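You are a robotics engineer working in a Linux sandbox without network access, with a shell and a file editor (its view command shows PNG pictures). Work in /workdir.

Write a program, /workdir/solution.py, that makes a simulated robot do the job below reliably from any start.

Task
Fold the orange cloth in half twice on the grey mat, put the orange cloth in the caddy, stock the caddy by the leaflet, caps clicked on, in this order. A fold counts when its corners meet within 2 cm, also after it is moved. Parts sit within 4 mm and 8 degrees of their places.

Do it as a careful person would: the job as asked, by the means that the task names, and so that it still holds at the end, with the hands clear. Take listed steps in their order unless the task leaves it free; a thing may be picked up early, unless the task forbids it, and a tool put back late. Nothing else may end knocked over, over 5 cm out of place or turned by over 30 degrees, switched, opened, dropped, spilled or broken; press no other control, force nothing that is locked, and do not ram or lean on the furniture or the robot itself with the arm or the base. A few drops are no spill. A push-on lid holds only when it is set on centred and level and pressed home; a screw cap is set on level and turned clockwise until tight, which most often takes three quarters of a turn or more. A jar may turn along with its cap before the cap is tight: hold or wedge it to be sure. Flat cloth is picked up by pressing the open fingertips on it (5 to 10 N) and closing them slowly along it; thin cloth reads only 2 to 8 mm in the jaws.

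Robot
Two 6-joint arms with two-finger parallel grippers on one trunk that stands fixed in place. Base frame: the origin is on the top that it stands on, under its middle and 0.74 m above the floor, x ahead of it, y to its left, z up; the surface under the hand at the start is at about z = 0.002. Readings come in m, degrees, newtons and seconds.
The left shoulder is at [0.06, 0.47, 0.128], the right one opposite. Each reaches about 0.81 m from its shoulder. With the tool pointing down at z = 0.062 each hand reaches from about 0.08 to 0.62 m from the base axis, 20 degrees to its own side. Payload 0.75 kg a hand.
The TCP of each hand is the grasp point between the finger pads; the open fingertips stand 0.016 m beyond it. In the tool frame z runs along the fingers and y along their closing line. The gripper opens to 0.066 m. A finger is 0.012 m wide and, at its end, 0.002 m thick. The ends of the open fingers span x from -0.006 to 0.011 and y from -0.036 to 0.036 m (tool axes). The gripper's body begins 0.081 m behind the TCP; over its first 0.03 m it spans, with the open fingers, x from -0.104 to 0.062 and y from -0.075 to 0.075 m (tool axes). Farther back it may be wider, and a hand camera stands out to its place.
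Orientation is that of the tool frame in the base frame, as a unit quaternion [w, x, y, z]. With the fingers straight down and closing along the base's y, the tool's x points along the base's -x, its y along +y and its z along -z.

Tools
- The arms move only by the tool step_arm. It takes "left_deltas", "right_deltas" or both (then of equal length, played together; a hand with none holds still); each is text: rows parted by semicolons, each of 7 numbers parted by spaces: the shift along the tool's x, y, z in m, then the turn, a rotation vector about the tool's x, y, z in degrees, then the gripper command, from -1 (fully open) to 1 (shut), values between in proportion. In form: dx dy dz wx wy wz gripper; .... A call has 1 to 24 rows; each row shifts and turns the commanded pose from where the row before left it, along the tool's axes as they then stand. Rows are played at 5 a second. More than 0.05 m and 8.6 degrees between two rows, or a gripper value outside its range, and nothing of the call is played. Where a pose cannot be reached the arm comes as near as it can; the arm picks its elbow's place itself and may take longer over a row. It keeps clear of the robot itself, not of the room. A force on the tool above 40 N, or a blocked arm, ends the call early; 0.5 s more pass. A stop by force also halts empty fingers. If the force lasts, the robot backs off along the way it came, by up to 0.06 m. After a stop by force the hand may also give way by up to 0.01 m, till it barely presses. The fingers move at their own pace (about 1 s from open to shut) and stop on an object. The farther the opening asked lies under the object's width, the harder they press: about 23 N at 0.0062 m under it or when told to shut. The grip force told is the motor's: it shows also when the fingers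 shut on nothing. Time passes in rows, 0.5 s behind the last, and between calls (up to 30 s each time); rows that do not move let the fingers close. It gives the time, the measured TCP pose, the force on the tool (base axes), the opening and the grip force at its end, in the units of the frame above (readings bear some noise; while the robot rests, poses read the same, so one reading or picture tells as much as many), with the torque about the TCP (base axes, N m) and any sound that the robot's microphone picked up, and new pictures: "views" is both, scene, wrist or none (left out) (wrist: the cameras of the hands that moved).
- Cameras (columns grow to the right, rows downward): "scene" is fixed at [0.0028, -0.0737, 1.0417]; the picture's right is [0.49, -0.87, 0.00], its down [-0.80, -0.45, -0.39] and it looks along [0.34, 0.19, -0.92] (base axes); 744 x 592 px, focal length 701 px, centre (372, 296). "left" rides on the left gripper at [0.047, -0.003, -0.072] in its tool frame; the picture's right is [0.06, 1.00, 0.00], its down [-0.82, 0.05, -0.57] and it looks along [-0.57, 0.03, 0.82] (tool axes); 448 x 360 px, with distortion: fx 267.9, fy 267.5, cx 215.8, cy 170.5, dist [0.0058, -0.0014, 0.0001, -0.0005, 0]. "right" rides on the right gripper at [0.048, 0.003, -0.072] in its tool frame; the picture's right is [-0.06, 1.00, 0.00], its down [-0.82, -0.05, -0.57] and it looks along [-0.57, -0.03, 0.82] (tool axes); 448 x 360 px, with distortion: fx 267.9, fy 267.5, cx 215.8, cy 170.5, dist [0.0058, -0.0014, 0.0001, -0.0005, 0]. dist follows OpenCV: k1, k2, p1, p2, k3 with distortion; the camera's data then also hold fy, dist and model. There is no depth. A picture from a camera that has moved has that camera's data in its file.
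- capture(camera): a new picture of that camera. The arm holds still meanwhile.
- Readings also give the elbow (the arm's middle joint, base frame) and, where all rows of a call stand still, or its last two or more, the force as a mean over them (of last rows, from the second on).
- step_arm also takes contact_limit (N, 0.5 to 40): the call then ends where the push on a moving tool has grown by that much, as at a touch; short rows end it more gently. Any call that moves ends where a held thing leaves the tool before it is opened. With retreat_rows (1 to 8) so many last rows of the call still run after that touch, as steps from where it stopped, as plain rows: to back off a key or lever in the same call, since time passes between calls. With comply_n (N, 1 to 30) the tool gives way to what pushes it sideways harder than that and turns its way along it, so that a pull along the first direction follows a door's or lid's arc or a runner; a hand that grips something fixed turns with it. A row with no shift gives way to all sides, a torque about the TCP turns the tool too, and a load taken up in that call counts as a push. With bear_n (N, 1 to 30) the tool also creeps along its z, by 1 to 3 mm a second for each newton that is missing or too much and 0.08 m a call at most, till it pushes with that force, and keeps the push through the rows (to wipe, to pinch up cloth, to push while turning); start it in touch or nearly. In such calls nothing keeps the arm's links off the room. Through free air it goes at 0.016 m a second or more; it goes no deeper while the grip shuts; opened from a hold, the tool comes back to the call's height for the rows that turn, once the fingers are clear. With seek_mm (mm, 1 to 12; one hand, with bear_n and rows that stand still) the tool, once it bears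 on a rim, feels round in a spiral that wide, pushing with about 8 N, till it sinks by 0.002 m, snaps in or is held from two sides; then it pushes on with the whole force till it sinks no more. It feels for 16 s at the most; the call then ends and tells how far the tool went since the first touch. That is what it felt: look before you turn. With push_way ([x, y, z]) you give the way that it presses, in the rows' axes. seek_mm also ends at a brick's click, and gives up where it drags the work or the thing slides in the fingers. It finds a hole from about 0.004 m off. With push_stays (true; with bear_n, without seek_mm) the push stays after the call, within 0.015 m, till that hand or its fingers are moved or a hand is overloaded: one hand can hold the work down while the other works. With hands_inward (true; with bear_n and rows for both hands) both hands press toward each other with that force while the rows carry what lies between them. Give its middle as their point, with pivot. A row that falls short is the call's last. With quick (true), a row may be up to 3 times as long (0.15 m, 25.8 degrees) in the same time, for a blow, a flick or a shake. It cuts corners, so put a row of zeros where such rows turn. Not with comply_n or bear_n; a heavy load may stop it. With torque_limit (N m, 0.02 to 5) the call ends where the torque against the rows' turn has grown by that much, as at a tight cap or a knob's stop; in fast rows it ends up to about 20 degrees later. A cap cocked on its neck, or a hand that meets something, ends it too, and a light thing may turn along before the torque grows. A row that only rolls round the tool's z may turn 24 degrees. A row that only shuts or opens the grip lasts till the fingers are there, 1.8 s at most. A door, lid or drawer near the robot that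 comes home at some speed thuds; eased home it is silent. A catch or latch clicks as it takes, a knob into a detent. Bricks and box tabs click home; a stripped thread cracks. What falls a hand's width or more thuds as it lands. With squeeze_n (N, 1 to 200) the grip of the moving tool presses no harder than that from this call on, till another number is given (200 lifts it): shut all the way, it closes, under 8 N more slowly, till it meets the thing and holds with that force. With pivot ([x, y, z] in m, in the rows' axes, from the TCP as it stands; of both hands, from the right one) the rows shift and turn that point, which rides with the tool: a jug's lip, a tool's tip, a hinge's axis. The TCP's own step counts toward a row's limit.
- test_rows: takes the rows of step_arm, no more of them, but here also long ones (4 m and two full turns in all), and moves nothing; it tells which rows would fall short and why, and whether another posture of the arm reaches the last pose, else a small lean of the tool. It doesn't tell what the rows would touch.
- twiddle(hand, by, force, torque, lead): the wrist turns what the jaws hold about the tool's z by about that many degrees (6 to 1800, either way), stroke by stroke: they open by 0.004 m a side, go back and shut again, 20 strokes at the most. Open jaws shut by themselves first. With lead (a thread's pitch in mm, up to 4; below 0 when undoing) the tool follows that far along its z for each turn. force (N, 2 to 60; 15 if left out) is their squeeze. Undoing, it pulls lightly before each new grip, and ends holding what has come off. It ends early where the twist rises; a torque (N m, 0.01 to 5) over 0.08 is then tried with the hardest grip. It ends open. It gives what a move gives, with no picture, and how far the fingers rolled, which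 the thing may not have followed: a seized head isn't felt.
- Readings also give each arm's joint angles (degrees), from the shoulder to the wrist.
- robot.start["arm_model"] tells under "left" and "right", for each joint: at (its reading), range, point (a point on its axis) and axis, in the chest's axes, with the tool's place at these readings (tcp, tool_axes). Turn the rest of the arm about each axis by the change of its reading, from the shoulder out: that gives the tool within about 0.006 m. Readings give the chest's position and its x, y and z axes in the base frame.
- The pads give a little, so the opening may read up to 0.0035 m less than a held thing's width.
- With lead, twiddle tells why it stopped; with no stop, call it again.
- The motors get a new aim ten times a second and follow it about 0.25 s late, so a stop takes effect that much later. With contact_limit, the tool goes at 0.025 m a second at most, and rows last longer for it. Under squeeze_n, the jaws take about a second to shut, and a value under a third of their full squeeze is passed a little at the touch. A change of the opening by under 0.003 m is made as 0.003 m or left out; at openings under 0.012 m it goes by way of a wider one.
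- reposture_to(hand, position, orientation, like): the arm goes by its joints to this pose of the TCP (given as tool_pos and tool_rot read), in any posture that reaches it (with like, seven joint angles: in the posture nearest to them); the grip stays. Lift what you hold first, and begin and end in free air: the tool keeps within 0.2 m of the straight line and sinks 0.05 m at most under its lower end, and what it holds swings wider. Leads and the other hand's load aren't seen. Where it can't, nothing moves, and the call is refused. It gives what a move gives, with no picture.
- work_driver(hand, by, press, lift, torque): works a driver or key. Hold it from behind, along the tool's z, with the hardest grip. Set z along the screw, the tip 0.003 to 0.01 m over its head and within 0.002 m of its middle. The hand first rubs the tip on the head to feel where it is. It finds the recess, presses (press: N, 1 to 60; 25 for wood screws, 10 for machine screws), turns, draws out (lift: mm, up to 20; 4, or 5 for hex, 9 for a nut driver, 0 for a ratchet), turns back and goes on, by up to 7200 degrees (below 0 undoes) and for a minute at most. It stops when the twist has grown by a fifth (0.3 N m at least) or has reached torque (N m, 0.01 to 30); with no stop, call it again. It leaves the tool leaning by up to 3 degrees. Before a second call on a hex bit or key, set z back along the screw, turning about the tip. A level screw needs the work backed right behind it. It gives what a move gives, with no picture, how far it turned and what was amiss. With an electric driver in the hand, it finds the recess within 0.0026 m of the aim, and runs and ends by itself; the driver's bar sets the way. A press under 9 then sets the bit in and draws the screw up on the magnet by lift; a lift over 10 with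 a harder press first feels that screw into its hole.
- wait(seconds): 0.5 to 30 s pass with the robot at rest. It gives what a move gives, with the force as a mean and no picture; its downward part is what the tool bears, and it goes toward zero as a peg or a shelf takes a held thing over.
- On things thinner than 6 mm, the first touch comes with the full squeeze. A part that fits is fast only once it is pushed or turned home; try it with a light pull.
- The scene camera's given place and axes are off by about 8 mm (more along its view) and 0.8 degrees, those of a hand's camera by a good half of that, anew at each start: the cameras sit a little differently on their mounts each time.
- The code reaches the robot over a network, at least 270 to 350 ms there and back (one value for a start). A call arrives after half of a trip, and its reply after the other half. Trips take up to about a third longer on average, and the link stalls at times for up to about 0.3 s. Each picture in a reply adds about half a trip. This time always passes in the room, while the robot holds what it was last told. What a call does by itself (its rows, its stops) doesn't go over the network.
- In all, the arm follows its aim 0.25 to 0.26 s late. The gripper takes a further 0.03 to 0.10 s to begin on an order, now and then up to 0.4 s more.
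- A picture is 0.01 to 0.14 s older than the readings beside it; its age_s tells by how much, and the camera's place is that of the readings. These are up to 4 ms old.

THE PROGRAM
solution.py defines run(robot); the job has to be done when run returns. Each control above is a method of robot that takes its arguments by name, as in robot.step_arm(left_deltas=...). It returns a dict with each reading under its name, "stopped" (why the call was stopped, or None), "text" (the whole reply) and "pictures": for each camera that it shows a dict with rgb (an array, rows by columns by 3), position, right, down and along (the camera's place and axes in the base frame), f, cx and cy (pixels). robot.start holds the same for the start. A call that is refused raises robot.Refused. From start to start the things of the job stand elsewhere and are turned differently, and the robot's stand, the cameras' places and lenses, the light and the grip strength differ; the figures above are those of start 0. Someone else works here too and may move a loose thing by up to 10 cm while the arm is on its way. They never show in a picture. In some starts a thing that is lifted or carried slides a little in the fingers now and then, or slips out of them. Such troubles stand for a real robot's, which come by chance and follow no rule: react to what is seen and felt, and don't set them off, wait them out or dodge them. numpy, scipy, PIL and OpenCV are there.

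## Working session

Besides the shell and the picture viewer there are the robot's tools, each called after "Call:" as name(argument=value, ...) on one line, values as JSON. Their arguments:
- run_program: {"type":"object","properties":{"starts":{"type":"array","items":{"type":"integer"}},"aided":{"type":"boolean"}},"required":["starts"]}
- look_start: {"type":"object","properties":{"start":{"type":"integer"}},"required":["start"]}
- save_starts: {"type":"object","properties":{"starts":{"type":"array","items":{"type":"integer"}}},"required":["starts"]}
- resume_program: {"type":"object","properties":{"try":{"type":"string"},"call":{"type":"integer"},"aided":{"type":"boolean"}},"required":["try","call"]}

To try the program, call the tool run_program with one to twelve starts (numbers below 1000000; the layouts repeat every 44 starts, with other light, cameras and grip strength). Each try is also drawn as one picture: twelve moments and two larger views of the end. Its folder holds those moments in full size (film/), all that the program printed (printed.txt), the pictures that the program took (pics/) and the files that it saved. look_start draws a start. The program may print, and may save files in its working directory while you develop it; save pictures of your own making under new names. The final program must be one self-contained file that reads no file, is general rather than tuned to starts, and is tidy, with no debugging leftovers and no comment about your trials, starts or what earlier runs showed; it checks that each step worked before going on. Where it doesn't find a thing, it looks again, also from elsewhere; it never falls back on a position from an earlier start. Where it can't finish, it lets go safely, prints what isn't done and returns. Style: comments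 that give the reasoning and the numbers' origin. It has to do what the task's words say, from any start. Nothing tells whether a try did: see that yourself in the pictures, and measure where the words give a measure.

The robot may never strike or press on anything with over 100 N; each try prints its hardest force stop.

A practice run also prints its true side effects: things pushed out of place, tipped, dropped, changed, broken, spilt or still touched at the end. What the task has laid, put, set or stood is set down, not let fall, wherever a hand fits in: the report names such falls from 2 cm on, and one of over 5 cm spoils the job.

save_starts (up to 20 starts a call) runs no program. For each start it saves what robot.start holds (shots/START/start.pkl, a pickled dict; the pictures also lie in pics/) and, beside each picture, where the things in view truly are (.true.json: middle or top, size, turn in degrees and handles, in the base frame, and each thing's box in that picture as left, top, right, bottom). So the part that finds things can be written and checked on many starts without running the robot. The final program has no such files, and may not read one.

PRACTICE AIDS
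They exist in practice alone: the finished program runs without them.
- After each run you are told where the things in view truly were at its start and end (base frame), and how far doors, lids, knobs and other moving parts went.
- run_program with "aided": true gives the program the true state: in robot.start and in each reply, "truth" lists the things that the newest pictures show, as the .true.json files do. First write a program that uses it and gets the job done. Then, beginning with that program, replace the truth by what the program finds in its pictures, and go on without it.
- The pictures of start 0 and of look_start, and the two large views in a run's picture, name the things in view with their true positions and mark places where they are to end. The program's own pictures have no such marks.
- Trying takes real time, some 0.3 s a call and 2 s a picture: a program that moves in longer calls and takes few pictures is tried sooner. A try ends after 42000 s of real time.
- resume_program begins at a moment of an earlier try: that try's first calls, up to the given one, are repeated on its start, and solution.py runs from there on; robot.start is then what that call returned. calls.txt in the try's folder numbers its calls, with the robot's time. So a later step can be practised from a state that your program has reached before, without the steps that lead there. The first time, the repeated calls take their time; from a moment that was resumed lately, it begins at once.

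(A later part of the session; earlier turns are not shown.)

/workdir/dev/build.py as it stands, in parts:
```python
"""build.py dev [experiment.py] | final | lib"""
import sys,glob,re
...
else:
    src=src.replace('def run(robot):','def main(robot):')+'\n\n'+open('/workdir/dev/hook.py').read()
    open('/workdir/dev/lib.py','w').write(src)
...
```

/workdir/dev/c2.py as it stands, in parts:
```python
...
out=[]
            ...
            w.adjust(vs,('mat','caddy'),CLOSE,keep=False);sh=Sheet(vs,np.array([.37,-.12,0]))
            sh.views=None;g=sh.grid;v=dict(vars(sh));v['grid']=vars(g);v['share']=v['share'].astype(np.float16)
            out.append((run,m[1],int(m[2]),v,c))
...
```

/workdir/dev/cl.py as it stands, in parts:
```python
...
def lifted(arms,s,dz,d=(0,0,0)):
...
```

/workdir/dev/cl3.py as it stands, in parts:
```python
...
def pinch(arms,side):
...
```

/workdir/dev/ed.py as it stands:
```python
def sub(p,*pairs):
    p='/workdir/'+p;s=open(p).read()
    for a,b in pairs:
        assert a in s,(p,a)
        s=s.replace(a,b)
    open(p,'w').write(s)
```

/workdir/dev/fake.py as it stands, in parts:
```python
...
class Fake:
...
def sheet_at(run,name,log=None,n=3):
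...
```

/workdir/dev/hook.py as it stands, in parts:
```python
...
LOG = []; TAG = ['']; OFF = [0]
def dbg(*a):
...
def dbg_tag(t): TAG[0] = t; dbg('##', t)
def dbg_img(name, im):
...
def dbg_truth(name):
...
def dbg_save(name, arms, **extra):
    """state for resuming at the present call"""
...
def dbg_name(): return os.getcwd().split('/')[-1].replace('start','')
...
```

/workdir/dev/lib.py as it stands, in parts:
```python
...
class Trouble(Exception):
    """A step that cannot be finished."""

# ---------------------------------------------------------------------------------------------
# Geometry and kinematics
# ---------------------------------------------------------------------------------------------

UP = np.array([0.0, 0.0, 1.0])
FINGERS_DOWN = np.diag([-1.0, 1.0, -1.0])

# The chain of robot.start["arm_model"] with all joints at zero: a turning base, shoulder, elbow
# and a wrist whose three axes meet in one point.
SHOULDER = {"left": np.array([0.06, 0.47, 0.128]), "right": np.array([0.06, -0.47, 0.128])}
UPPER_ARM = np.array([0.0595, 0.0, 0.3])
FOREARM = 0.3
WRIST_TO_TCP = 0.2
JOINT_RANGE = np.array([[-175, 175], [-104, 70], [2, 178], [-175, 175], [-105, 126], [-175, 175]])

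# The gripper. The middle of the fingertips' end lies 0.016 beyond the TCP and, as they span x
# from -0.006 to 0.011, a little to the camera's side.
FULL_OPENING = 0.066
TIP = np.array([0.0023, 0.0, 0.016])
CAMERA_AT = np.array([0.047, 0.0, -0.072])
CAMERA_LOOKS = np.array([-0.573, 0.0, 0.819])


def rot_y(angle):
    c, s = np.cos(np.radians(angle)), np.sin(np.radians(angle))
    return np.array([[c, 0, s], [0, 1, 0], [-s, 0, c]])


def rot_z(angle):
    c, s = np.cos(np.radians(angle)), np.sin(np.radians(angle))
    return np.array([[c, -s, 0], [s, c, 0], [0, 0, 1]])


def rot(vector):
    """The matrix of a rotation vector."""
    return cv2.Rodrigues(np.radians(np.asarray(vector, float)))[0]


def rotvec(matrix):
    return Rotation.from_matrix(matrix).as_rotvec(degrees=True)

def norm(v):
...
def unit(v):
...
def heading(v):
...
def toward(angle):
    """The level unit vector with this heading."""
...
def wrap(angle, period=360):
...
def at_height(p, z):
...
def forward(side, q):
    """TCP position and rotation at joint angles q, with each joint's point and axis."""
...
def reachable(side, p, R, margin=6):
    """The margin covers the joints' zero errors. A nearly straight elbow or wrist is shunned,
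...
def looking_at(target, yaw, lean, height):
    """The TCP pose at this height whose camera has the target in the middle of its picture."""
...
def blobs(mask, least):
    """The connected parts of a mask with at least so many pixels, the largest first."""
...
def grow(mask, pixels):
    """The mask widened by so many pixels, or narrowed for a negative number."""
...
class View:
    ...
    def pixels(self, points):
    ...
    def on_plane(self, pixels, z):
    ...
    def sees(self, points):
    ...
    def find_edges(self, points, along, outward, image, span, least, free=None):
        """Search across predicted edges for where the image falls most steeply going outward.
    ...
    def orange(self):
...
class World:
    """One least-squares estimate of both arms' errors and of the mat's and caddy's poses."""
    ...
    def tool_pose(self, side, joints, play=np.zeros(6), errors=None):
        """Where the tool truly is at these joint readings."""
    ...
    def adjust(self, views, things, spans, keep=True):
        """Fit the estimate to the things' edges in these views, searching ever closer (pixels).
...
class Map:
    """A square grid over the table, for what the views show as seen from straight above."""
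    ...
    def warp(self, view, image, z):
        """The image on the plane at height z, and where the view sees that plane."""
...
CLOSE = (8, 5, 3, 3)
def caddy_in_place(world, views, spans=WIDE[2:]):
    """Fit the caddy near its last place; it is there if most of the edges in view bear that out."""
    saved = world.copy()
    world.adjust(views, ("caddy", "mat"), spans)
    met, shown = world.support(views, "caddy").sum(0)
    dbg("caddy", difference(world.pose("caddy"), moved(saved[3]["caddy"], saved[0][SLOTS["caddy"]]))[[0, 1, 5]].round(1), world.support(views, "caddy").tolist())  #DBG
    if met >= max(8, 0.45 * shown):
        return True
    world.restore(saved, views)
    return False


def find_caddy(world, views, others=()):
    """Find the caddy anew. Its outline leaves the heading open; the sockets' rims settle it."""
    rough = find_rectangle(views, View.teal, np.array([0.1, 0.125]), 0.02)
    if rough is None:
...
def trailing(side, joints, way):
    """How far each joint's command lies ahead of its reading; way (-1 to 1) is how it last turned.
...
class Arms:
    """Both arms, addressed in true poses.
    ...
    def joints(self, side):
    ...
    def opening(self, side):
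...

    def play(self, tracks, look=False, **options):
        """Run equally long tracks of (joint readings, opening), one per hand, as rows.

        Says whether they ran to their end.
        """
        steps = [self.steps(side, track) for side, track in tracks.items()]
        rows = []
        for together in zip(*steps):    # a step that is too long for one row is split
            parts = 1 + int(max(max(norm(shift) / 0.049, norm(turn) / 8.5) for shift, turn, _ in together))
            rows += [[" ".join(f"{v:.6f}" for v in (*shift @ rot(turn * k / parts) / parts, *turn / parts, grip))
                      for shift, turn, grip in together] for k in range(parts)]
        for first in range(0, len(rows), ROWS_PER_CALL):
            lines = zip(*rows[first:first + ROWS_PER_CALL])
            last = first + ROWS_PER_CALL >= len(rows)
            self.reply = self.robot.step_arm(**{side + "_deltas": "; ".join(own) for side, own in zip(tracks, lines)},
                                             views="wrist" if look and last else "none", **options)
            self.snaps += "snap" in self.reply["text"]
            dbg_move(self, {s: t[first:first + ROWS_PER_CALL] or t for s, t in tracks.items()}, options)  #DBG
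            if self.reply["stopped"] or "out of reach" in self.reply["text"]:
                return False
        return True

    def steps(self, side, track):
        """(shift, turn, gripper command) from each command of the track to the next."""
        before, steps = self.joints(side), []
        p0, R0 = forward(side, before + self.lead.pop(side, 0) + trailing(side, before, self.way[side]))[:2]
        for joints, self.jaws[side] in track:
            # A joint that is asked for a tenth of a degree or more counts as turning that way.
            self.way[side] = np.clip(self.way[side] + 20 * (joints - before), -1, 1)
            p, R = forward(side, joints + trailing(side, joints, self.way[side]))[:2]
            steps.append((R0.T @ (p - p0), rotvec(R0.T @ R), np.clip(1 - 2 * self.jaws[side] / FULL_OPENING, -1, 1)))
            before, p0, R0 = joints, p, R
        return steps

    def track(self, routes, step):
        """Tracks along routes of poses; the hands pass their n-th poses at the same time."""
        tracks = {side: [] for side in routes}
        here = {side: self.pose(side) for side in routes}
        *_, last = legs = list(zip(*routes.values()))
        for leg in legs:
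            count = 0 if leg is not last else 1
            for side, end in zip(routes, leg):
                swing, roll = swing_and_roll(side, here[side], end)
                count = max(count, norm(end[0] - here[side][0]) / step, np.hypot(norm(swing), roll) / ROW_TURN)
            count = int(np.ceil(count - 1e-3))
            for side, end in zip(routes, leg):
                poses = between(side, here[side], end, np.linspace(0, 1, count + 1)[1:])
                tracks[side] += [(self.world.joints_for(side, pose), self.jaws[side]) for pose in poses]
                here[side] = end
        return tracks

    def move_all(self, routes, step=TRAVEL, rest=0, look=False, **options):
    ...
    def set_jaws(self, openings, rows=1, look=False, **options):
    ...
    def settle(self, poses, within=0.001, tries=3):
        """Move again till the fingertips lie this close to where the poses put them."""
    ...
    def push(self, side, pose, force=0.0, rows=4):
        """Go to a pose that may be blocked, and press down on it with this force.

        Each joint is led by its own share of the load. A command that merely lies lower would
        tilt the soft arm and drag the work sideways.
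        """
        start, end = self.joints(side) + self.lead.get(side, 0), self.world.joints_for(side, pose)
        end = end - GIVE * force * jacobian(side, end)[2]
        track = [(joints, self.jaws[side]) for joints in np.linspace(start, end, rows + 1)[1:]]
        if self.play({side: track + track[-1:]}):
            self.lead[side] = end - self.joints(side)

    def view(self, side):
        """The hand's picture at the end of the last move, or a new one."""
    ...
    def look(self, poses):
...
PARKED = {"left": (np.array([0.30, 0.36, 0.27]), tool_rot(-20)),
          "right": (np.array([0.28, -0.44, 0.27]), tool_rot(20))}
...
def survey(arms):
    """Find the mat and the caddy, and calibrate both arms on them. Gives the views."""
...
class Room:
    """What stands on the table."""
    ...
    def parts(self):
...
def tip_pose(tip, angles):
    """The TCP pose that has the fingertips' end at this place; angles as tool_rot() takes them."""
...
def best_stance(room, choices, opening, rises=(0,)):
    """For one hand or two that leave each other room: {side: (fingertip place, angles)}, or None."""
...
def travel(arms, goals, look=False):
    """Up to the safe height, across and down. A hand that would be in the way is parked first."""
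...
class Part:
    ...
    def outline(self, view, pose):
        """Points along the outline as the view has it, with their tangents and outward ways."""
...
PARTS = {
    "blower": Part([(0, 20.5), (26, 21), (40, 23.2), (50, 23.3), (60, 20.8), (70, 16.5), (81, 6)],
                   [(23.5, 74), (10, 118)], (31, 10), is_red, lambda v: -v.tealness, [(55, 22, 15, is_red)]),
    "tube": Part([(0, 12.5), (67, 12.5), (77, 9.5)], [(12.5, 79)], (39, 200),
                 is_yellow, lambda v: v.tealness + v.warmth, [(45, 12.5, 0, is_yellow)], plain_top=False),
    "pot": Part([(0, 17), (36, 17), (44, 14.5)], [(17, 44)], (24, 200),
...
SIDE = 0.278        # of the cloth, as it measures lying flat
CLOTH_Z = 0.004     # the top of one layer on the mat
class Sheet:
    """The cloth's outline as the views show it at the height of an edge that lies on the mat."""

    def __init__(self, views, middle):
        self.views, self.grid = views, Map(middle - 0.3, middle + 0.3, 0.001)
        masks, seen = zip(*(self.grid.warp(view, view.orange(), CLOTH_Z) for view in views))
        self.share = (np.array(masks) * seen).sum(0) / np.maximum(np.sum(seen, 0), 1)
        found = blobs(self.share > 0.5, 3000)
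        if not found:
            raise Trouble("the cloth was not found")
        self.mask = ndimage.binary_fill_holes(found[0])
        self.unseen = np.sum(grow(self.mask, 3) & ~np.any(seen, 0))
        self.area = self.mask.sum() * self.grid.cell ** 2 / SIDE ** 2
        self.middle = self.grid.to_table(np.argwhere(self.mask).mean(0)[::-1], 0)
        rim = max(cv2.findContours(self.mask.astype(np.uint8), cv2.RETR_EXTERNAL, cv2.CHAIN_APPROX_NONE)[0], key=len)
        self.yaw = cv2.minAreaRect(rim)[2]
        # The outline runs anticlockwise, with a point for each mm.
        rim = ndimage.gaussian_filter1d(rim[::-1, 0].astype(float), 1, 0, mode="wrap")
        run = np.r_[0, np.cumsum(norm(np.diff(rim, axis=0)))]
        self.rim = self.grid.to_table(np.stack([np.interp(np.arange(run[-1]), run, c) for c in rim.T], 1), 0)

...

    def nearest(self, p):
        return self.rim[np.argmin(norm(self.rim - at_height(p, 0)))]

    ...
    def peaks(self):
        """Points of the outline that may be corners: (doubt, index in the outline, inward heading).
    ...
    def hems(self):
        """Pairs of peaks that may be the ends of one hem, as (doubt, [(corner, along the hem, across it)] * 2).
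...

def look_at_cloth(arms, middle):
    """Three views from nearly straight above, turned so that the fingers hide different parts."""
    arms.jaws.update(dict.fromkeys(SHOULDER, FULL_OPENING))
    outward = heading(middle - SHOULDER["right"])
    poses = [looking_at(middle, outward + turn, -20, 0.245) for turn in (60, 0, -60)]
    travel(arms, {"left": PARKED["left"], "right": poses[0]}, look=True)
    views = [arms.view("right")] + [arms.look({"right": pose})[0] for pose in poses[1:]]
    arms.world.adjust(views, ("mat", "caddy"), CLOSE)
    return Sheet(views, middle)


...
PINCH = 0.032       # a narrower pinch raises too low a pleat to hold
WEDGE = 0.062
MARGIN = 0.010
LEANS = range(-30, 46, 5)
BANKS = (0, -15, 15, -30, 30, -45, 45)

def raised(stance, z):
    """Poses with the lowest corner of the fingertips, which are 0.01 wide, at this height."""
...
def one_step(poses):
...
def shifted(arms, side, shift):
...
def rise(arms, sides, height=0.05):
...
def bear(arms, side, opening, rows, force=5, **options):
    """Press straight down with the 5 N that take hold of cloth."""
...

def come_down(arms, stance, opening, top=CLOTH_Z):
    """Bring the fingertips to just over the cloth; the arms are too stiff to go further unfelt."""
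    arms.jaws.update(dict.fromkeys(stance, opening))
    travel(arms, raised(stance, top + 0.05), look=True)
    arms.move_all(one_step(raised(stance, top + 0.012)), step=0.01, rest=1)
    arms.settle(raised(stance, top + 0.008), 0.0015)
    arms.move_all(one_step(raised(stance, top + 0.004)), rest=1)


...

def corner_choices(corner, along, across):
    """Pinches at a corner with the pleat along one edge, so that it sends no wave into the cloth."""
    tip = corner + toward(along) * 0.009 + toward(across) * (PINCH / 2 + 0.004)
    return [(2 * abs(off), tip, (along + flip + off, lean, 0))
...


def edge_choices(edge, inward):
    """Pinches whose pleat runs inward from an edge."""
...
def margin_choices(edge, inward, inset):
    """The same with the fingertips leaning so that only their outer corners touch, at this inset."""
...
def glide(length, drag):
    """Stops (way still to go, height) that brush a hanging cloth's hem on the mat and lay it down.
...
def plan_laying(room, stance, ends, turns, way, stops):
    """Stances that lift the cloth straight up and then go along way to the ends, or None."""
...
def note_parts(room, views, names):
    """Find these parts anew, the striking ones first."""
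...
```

```bash
cd /workdir; python - <<'E'
import sys;sys.path.insert(0,'dev')
from ed import sub
sub('src/c_arm.py',
('''    def play(self, tracks, look=False, **options):
        """Run equally long tracks of (joint readings, opening), one per hand, as rows.

        Says whether they ran to their end.
        """''','''    def told(self, side):
        """The joint readings that the last command would give in free air."""
        return self.joints(side) + self.lead.get(side, 0)

    def play(self, tracks, look=False, tied=False, **options):
        """Run equally long tracks of (joint readings, opening), one per hand, as rows.

        Says whether they ran to their end. What hands fall short that are tied to something is
        not made up for: that would wind the soft arms up, and they would spring when let go.
        """'''),
('''                return False
        return True

    def steps''','''                return False
        if tied:
            self.lead.update({side: track[-1][0] - self.joints(side) for side, track in tracks.items()})
        return True

    def steps'''),
('''        before, steps = self.joints(side), []
        p0, R0 = forward(side, before + self.lead.pop(side, 0) + trailing(side, before, self.way[side]))[:2]
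''','''        before, steps = self.told(side), []
        self.lead.pop(side, None)
        p0, R0 = forward(side, before + trailing(side, before, self.way[side]))[:2]
'''),
("here = {side: self.pose(side) for side in routes}","here = {side: self.world.tool_pose(side, self.told(side)) for side in routes}"),
("start, end = self.joints(side) + self.lead.get(side, 0), self","start, end = self.told(side), self"),
('''        if self.play({side: track + track[-1:]}):
            self.lead[side] = end - self.joints(side)
''','''        self.play({side: track + track[-1:]}, tied=True)
'''))
s=open('src/f_sheet.py').read()
s=s[:s.index('def look_at_cloth')]+'''def work_place(world):
    """Where the cloth is spread: on the mat, where both hands reach it and have room beside the caddy."""
    x, y, _ = world.pose("mat")[0]
    return np.array([x - 0.035, np.clip(-0.11, y - 0.035, y + 0.045), 0])


def look_at_cloth(arms):
    """Three views from nearly straight above, turned so that the fingers hide different parts.

    If they miss some of the cloth, more are added from round about.
    """
    arms.jaws.update(dict.fromkeys(SHOULDER, FULL_OPENING))
    place, views = work_place(arms.world), []
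    for offset in ((0.03, 0), (0.03, 0.1), (0, -0.12), (-0.08, 0.03)):
        middle = place + [*offset, 0]
        for turn in (60, 0, -60):
            pose = looking_at(middle, heading(middle - SHOULDER["right"]) + turn, -20, 0.245)
            if reachable("right", *pose):
                travel(arms, {"right": pose} if views else {"left": PARKED["left"], "right": pose}, look=True)
                views.append(arms.view("right"))
        arms.world.adjust(views[-3:], ("mat", "caddy"), CLOSE)
        sheet = Sheet.seen_in(views, place)
        if sheet and sheet.unseen < 150:
            break
    if not sheet:
        raise Trouble("the cloth was not found")
    return sheet
'''
open('src/f_sheet.py','w').write(s)
sub('src/f_sheet.py',
('''    def __init__(self, views, middle):
        self.views, self.grid = views, Map(middle - 0.3, middle + 0.3, 0.001)
        masks, seen = zip(*(self.grid.warp(view, view.orange(), CLOTH_Z) for view in views))
        self.share = (np.array(masks) * seen).sum(0) / np.maximum(np.sum(seen, 0), 1)
        found = blobs(self.share > 0.5, 3000)
        if not found:
            raise Trouble("the cloth was not found")
        self.mask = ndimage.binary_fill_holes(found[0])
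        self.unseen = np.sum(grow(self.mask, 3) & ~np.any(seen, 0))
''','''    @classmethod
    def seen_in(cls, views, middle, z=CLOTH_Z):
        """The largest orange thing round this place, or None."""
        grid = Map(middle - 0.36, middle + 0.36, 0.001)
        masks, seen = zip(*(grid.warp(view, view.orange(), z) for view in views))
        share = (np.array(masks) * seen).sum(0) / np.maximum(np.sum(seen, 0), 1)
        found = blobs(share > 0.5, 5000)
        dbg_views(views)  #DBG
        return cls(grid, ndimage.binary_fill_holes(found[0]), share, np.any(seen, 0)) if found else None

    def __init__(self, grid, mask, share, seen):
        self.grid, self.mask, self.share = grid, mask, share
        self.unseen = np.sum(grow(mask, 3) & ~seen)
'''),
('''    def nearest(self, p):''','''    def shape(self, way):
        """The frame's sides, and how far each of its corners lies off the outline."""
        frame = self.frame(way)
        return norm(frame - np.roll(frame, -1, 0)), np.array([norm(self.nearest(p) - p) for p in frame])

    def shift_in(self, view, near):
        """How far a close view has the outline round this place shifted, or None if it is not there."""
        along = unit(np.roll(self.rim, -3, 0) - np.roll(self.rim, 3, 0))
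        points = self.rim + UP * CLOTH_Z
        keep = np.flatnonzero((norm(self.rim - at_height(near, 0)) < 0.05) & view.sees(points))[::2]
        points, outward = points[keep], np.cross(along[keep], UP)
        i, found, _ = view.find_edges(points, along[keep], outward, -view.tealness, 18, 0.15)
        beyond = ((view.on_plane(found, CLOTH_Z) - points[i]) * outward[i]).sum(1)
        # The second term keeps the shift from running along a straight edge.
        fit = least_squares(lambda shift: np.r_[outward[i, :2] @ shift - beyond, shift * 0.7], [0, 0],
                            loss="cauchy", f_scale=0.001)
        dbg("shift", (fit.x * 1e3).round(1), np.sum(np.abs(fit.fun[:-2]) < 0.003), len(keep))  #DBG
        return np.r_[fit.x, 0] if np.sum(np.abs(fit.fun[:-2]) < 0.003) >= 0.35 * len(keep) else None

    def nearest(self, p):'''))
s=open('src/g_cloth.py').read()
a=s.index('def come_down(');b=s.index('def corner_choices')
s=s[:a]+'''def lower(arms, stance, top):
    """Bring the fingertips to just over the cloth; the arms are too stiff to go further unfelt."""
    arms.move_all(one_step(raised(stance, top + 0.012)), step=0.01, rest=1)
    arms.settle(raised(stance, top + 0.008), 0.0015)
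    arms.move_all(one_step(raised(stance, top + 0.004)), rest=1)


def come_down(arms, sheet, stance, opening, top=CLOTH_Z):
    """Lower the hands after a close look. Gives the stance as that mends it, or None if the cloth is gone."""
    arms.jaws.update(dict.fromkeys(stance, opening))
    travel(arms, raised(stance, top + 0.05), look=True)
    shifts = {side: sheet.shift_in(arms.view(side), tip) for side, (tip, _) in stance.items()}
    if any(shift is None for shift in shifts.values()):
        dbg("## GONE")  #DBG
        return None
    stance = {side: (tip + shifts[side], angles) for side, (tip, angles) in stance.items()}
    lower(arms, stance, top)
    return stance


def holds_cloth(arms, side):
    """One layer reads 0.0012, a pleat 0.002 and more, and empty fingers less than 0.0005."""
    return arms.opening(side) > 0.001


def take(arms, sheet, stance, opening, top=CLOTH_Z):
    """Pinch the cloth and lift it a little. Says whether all hands hold it; if not, all let go."""
    stance = come_down(arms, sheet, stance, opening, top)
    if not stance:
        return False
    for side, (tip, angles) in stance.items():
        for attempt in range(3):
            if attempt:     # the edge slid out of the fingers, so they go a little further in
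                tip = tip + 0.003 * unit(at_height(sheet.middle - tip, 0))
                arms.jaws[side] = opening
                rise(arms, [side], 0.025)
                lower(arms, {side: (tip, angles)}, top)
            bear(arms, side, opening, 5, squeeze_n=200)
            bear(arms, side, 0, 1, squeeze_n=20)    # under a limit the jaws shut within the one row
            dbg("pinch", side, arms.opening(side))  #DBG
            if holds_cloth(arms, side):
                break
    if all(holds_cloth(arms, side) for side in stance):
        arms.move_all(one_step(raised(stance, 0.04)), step=0.008, tied=True)
        if all(holds_cloth(arms, side) for side in stance):
            return True
        arms.move_all(one_step(raised(stance, 0.014)), step=0.008, tied=True)
    dbg("## MISS", [arms.opening(side) for side in stance])  #DBG
    let_go(arms, stance)
    return False


def let_go(arms, sides, opening=0.026):
    arms.set_jaws(dict.fromkeys(sides, opening), rows=2)
    rise(arms, sides)


def lay(arms, plan, opening=0.026):
    """Follow a plan of plan_laying() and let go. If one hand loses the cloth, the other lays it down."""
    paces = [(0.015, 2), (0.015, 4)] + [(0.012, 0)] * (len(plan) - 3) + [(0.006, 1)]   # the rests calm its swing
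    for stance, (step, rest) in zip(plan, paces):
        poses = {side: [tip_pose(*place)] for side, place in stance.items()}
        if not any(arms.move_all(poses, step=step, rest=rest, tied=True) for _ in range(2)):
            dbg("## STOP", arms.reply["stopped"])  #DBG
            break
    dbg("laid with", [arms.opening(side) for side in plan[0]], [arms.reply[side + "_contact_force"] for side in plan[0]])  #DBG
    let_go(arms, plan[0], opening)


'''+s[b:]
open('src/g_cloth.py','w').write(s)
open('src/g_fold.py','w').write('''# ---------------------------------------------------------------------------------------------
# Spreading and folding
# ---------------------------------------------------------------------------------------------

def spread(arms, room, sheet, handled):
    """Hang the cloth by two neighbouring corners and lay it out. Says whether such were in reach.

    handled: where the last tries pinched it or left its held corners; others are tried first.
    """
    options = []
    for doubt, ends in sheet.hems():
        for left, right in itertools.permutations(ends):
            turn = abs(wrap(heading(left[0] - right[0]) - 90))
            again = [sum(norm(corner - p) < 0.03 for p in handled) for corner, _, _ in ends]
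            if turn < 100:
                options.append((doubt + turn / 10 + 30 * sum(again) + 150 * min(again), {"left": left, "right": right}))
    # The hem is held a little taut, and laid 0.02 beyond its place, which the tug takes back.
    place = work_place(room.world)
    ends = {side: place + [SIDE / 2 + 0.02, sign * (SIDE / 2 - 0.007), 0] for side, sign in zip(SHOULDER, (1, -1))}
    for doubt, corners in sorted(options, key=lambda option: option[0])[:6]:
        stance = best_stance(room, {side: corner_choices(at_height(p, CLOTH_Z), along, across)
                                    for side, (p, along, across) in corners.items()}, PINCH, (0, 0.05))
        turns = {side: wrap(way - corners[side][1]) for side, way in zip(SHOULDER, (-90, 90))}
        plan = stance and doubt < 330 and plan_laying(room, stance, ends, turns, 0, glide(SIDE - 0.03, 0.04))
        if plan:
            dbg_pair(doubt, corners); dbg_plan([stance] + plan)  #DBG
            if take(arms, sheet, stance, PINCH):
                lay(arms, plan, 0.034)
                handled[:] = ends.values()
            else:
                handled += [corner for corner, _, _ in corners.values()]
            return True
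    return False


def toss(arms, room, sheet, count):
    """Hang the cloth by one point and draw it out over the mat, which turns other corners up."""
    place = work_place(room.world)
    way = (-60, 70, -90, 40)[count % 4]
    points = [(sheet.rim[k], inward) for _, k, inward in sheet.peaks()[:4]]
    for (p, inward), side in itertools.product(points, ("right", "left")):
        choices = [(abs(off) / 4, at_height(p + toward(inward) * 0.03, CLOTH_Z), (inward + off, lean, 0))
                   for off in range(-180, 180, 20) for lean in LEANS]
        stance = best_stance(room, {side: choices}, PINCH, (0, 0.05))
        plan = stance and plan_laying(room, stance, {side: place + toward(way) * 0.13}, {side: 0}, way, glide(0.28, 0))
        if plan:
            dbg("## toss", side); dbg_plan([stance] + plan)  #DBG
            if take(arms, sheet, stance, PINCH):
                lay(arms, plan, 0.034)
            return
    raise Trouble("the cloth lies out of reach")


def tug(arms, room, sheet, way):
    """Draw the cloth by two corners ahead (way 1) or back (-1); that unrolls the hem which trails.

    Shut fingertips do it by friction, as a pinch would roll another hem. They also go apart as far
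    as the corners are short of the cloth's width.
    """
    frame = sheet.frame(0)
    outward = {"left": 90 - 45 * way, "right": 45 * way - 90}
    corners = {side: sheet.nearest(frame[k] + toward(outward[side]) * 0.02)
               for side, k in zip(SHOULDER, (0, 3) if way > 0 else (1, 2))}
    across = corners["left"] - corners["right"]
    apart = unit(across) * np.clip(SIDE + 0.001 - norm(across), 0, 0.03) / 2
    stance = best_stance(room, {side: [(0, at_height(p - toward(outward[side]) * 0.016, CLOTH_Z), (yaw, lean, 0))
                                       for yaw in range(0, 360, 20) for lean in LEANS]
                                for side, p in corners.items()}, 0, (0, 0.05))
    dbg_plan([stance])  #DBG
    if stance and come_down(arms, sheet, stance, 0):
        tracks = arms.track({side: [shifted(arms, side, toward(0) * way * 0.05 + apart * sign)]
                             for side, sign in zip(SHOULDER, (1, -1))}, 0.008)
        arms.play({side: [(arms.joints(side), 0)] * 4 + track + track[-1:] for side, track in tracks.items()}, bear_n=4)
        rise(arms, stance)


def fold(arms, room, sheet, choices, middle, crease, drag, opening, top):
    """Pinch both ends of the crease to be, so that the cloth hangs doubled, and lay it down so.

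    The crease ends up through middle, with that heading. Says whether the cloth was lifted.
    """
    stance = best_stance(room, choices, opening, (0, 0.05))
    if not stance:
        return False
    line = stance["left"][0] - stance["right"][0]
    ends = {side: middle + toward(crease) * sign * norm(line) / 2 for side, sign in zip(SHOULDER, (1, -1))}
    plan = plan_laying(room, stance, ends, dict.fromkeys(stance, wrap(crease - heading(line))), crease - 90,
                       glide(SIDE / 2, drag))
    dbg_plan([stance] + (plan or []))  #DBG
    if not (plan and take(arms, sheet, stance, opening, top)):
        return False
    lay(arms, plan)
    return True


def fold_first(arms, room, sheet):
    """The near half, which ends up below, is made longer by the MARGIN, for the second fold's pinch.

    The strip is laid aslant, so that the left hand has the nearer pinch of that fold.
    """
    frame = sheet.frame(0)
    points = {side: (frame[near] + frame[far]) / 2 + unit(frame[far] - frame[near]) * -MARGIN / 2
              for side, near, far in (("left", 1, 0), ("right", 2, 3))}
    choices = {}
    for side, other in itertools.permutations(points):
        inward = heading(points[other] - points[side])
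        edge = sheet.edge(points[side] + toward(inward) * 0.05, inward + 180)
        choices[side] = edge_choices(at_height(edge, CLOTH_Z), inward)
    return fold(arms, room, sheet, choices, work_place(room.world) + [0.055, -0.045, 0], STRIP_WAY + 90, 0.05, PINCH, CLOTH_Z)


def fold_second(arms, room, sheet):
    """A pinch takes only the layer on top, so the open side is held by the lower layer's margin."""
    frame = sheet.frame(STRIP_WAY)
    open_side, closed_side = (frame[1] + frame[2]) / 2, (frame[0] + frame[3]) / 2
    out = heading(open_side - closed_side)
    choices = {side: margin_choices(at_height(sheet.edge(p - toward(way) * 0.05, way), 0.005), way + 180, inset)
               for side, p, way, inset in (("left", open_side, out, 0.004), ("right", closed_side, out + 180, 0.005))}
    return fold(arms, room, sheet, choices, work_place(room.world) + [0.09, 0.03, 0], PACKET_WAY + 90, 0.07, PINCH + 0.004, 0.005)


def flaws(sheet, way, length, width):
    """How far the sides are off a rectangle's, and how far its corners lie off the outline."""
    sides, gaps = sheet.shape(way)
    return sides - [length, width, length, width], gaps


def is_flat(sheet):
    sides, gaps = flaws(sheet, 0, SIDE, SIDE)
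    return sheet.area > 0.98 and np.abs(sides).max() < 0.007 and gaps.max() < 0.007


def is_strip(sheet):
    sides, gaps = flaws(sheet, STRIP_WAY, (SIDE + MARGIN) / 2, SIDE)
    return 0.48 < sheet.area < 0.57 and np.abs(sides).max() < 0.012 and gaps.max() < 0.012


def is_packet(sheet, way):
    sides, gaps = flaws(sheet, way, SIDE / 2, (SIDE + MARGIN) / 2)
    return 0.23 < sheet.area < 0.3 and np.abs(sides).max() < 0.014 and gaps.max() < 0.014


def fold_twice(arms, room):
    """Each step is chosen by what the last one has left; a poor fold is spread out again."""
    folds, tugs, tosses, handled = 0, [], 0, []
    for _ in range(30):
        sheet = look_at_cloth(arms)
        dbg_look(arms, sheet, folds)  #DBG
        if folds == 2 and is_packet(sheet, PACKET_WAY):
            return sheet
        if folds == 1 and is_strip(sheet) and len(tugs) < 3:
            folds += fold_second(arms, room, sheet)
            tugs.append(0)
        elif folds:
            toss(arms, room, sheet, tosses)
            folds, tugs, tosses, handled = 0, [], tosses + 1, []
        elif is_flat(sheet) and len(tugs) < 5:
            folds, tugs = (1, []) if fold_first(arms, room, sheet) else (0, tugs + [0])
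        elif sheet.area > 0.86 and len(tugs) < 3:
            tugs.append(1 if tugs[-1:] == [-1] else -1)
            tug(arms, room, sheet, tugs[-1])
        else:
            tugs = []
            if not spread(arms, room, sheet, handled):
                toss(arms, room, sheet, tosses)
                tosses += 1
    raise Trouble("the cloth is not folded")
''')
sub('src/g_cloth.py',('MARGIN = 0.010\n','MARGIN = 0.010\nSTRIP_WAY, PACKET_WAY = -28, 10     # the headings along which the two folds are laid\n'))
sub('src/g_fold.py',("+ unit(frame[far] - frame[near]) * -MARGIN / 2","- unit(frame[far] - frame[near]) * MARGIN / 2"))
open('dev/hook.py','a').write('''VIEWS=[[]];CORN=[None]
def dbg_views(v):VIEWS[0]=v
def dbg_shift(arms):
    t=dbg_truth('grey mat');p,R=arms.world.pose('mat');A=rot_z(wrap(heading(R[:,0])-90,180))
    return lambda q:at_height(p+A@(np.array(q)-t['top']),q[2])
def dbg_corners(arms):
    t=dbg_truth('orange cloth')
    if not t:return np.zeros((0,3))
    f=dbg_shift(arms);c=CORN[0]=np.array([f(q) for q in t['own_corners']])
    dbg('cloth',(c*1e3).round().astype(int).tolist(),t['lies_open'],t['top_z'],'sides',(norm(c-np.roll(c,1,0))*1e3).round().astype(int),'diag',(norm(c[:2]-c[2:])*1e3).round().astype(int))
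    return c
def dbg_pair(d,corners):
    c=CORN[0];f=lambda p:'?' if c is None else (lambda d:str(d.argmin()) if d.min()<.012 else '%d~'%d.argmin() if d.min()<.03 else 'x')(norm(c[:,:2]-p[:2]))
    dbg('## pair',round(d),'-'.join(f(v[0]) for v in corners.values()))
def dbg_plan(x):dbg('plan',[{s[0]:np.round(np.r_[st[s][0][:2]*1e3,wrap(st[s][1][0]),st[s][1][1:]]).astype(int).tolist() for s in st} if st else None for st in x])
def dbg_look(arms,sh,folds,way=None):
    tag=['heap' if len([1 for t,_ in LOG if t])==0 else 'laid','strip','packet','tray'][folds];dbg_tag(tag);c=dbg_corners(arms)
    sides,gaps=sh.shape([0,STRIP_WAY,PACKET_WAY,way][folds]);m=''
    if len(c) and folds:
        D=norm(c[:,None]-c);m='MIS %d'%(1e3*(np.sort(D,1)[:,1].max() if folds==1 else D.max()))
    dbg('sheet %s %.3f'%(tag,sh.area),(sides*1e3).round().astype(int).tolist(),(gaps*1e3).round().astype(int).tolist(),m,'unseen',sh.unseen)
    dbg_sheet(sh,c,tag,.19 if folds<2 else .12);dbg_save(tag,arms)
def dbg_sheet(sh,c,tag,half=.19):
    cell=half/300;u=np.arange(half,-half,-cell)[:600];m=sh.middle;X,Y=np.meshgrid(m[0]+u,m[1]+u,indexing='ij');P=np.stack([X,Y,X*0+.004],-1)
    acc=np.zeros((600,600,3));n=np.zeros((600,600,1))
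    for v in VIEWS[0]:
        px=v.pixels(P).astype(np.float32);im=cv2.remap(np.ascontiguousarray(v.rgb[...,::-1]),px[...,0],px[...,1],cv2.INTER_CUBIC);s=v.sees(P)[...,None];acc+=im*s;n+=s
    im=(acc/np.maximum(n,1)).astype(np.uint8);f=lambda p:(int((m[1]+half-p[1])/cell),int((m[0]+half-p[0])/cell))
    for k,p in enumerate(c):cv2.circle(im,f(p),4,(0,255,0),2);cv2.putText(im,str(k),f(p),0,1,(255,255,255),2)
    cv2.putText(im,dbg_name()+' '+tag,(3,40),0,1.4,(0,255,255),3);dbg_img('S_'+tag,im)
''')
E
cat > dev/x16.py <<'E'
def main(robot):
    arms=Arms(robot,World());views=survey(arms);room=Room(arms.world);dbg_save('survey',arms)
    note_parts(room,[v for v in views if v.side=='left'][:6],list(PARTS));dbg('found',len(room.feet))
    fold_twice(arms,room)
E
cat > dev/c.sh <<'E'
# c.sh run : one line per start
for d in /workdir/runs/$1*; do echo -n "${d##*_start}: "; grep -h '^sheet\|^## \(pair\|toss\|MISS\|GONE\|STOP\)\|Trouble:\|Error' $d/dbg.txt | sed 's/^## //; s/^sheet \(.\)[a-z]* \([0-9.]*\) .*\] \(MIS \([0-9]*\)\)\? unseen.*/\1\2(\4)/; s/()//; s/\([a-z]\)0\./\1./; s/pair /P/' | cut -c1-60 | tr '\n' ' '; echo; done
E
sed -i 's/Sheet(vs,\(np.array(\[.37,-.12,0\])\))/Sheet.seen_in(vs,\1)/' dev/fake.py dev/c2.py; sed -i 's/sh.views=None;//' dev/c2.py
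python dev/build.py dev dev/x16.py
cat > dev/t7.py <<'E'
import sys;sys.path.insert(0,'/workdir/dev')
from fake import *
import lib
lib.dbg=lambda *a:print(*[str(x)[:150] for x in a]) if a[0] not in('shift','pinch','laid with') else None
Sheet.shift_in=lambda *a:np.zeros(3);Arms.view=lambda *a:None
for run,name,f in(('019_start0','heap',lambda a,r,s:spread(a,r,s,[])),('019_start0','heap',lambda a,r,s:toss(a,r,s,0)),('019_start0','laid',lambda a,r,s:tug(a,r,s,-1)),('019_start0','tug',lambda a,r,s:tug(a,r,s,1)),('019_start0','tug',fold_first),('019_start5','strip',fold_second)):
    sh,w,r=sheet_at(run,name);a=Arms(Fake(r),w);t=time.time();print(name,is_flat(sh),is_strip(sh),f(a,Room(w),sh),time.time()-t)
E
python dev/t7.py
```

```text
## pair 139 ?-?
plan [{'l': [418, -51, 92, -25, 0], 'r': [296, -212, 60, 0, 0]}, {'l': [418, -51, 92, -30, -45], 'r': [296, -212, 60, 0, 0]}, {'l': [210, -18, 138, -25, 0]
heap False False True 1.3042068481445312
## toss right
plan [{'r': [446, -228, 121, 0, 0]}, {'r': [446, -228, 121, 0, -15]}, {'r': [264, -20, 121, 0, -30]}, {'r': [276, -42, 121, 0, -15]}, {'r': [398, -252, 121
heap False False None 0.669191837310791
plan [{'l': [267, -3, 0, 0, 0], 'r': [270, -242, 0, 0, 0]}]
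laid False False None 0.3168652057647705
plan [{'l': [492, -11, -20, 35, 0], 'r': [482, -264, 0, 0, 0]}]
tug False False None 0.27047061920166016
plan [{'l': [360, 0, -92, 10, 0], 'r': [353, -260, 88, 0, 0]}, {'l': [360, 0, -92, 15, 15], 'r': [353, -260, 88, 0, 0]}, {'l': [288, 8, -118, 10, 15], 'r':
tug False False True 1.1944925785064697
plan [{'l': [294, -123, -31, 40, 0], 'r': [401, -187, 149, 10, 0]}, {'l': [294, -123, -31, 40, -15], 'r': [401, -187, 149, 10, 0]}, {'l': [215, -101, -80, 
strip False False True 1.0985219478607178
```

```bash
cd /workdir; sed -i 's/The near half, which ends up below/The far half, which ends up below/' src/g_fold.py; sed -i 's/for _ in range(30):/for _ in range(10):/' src/g_fold.py; python dev/build.py dev dev/x16.py
```

```text
(no output)
```

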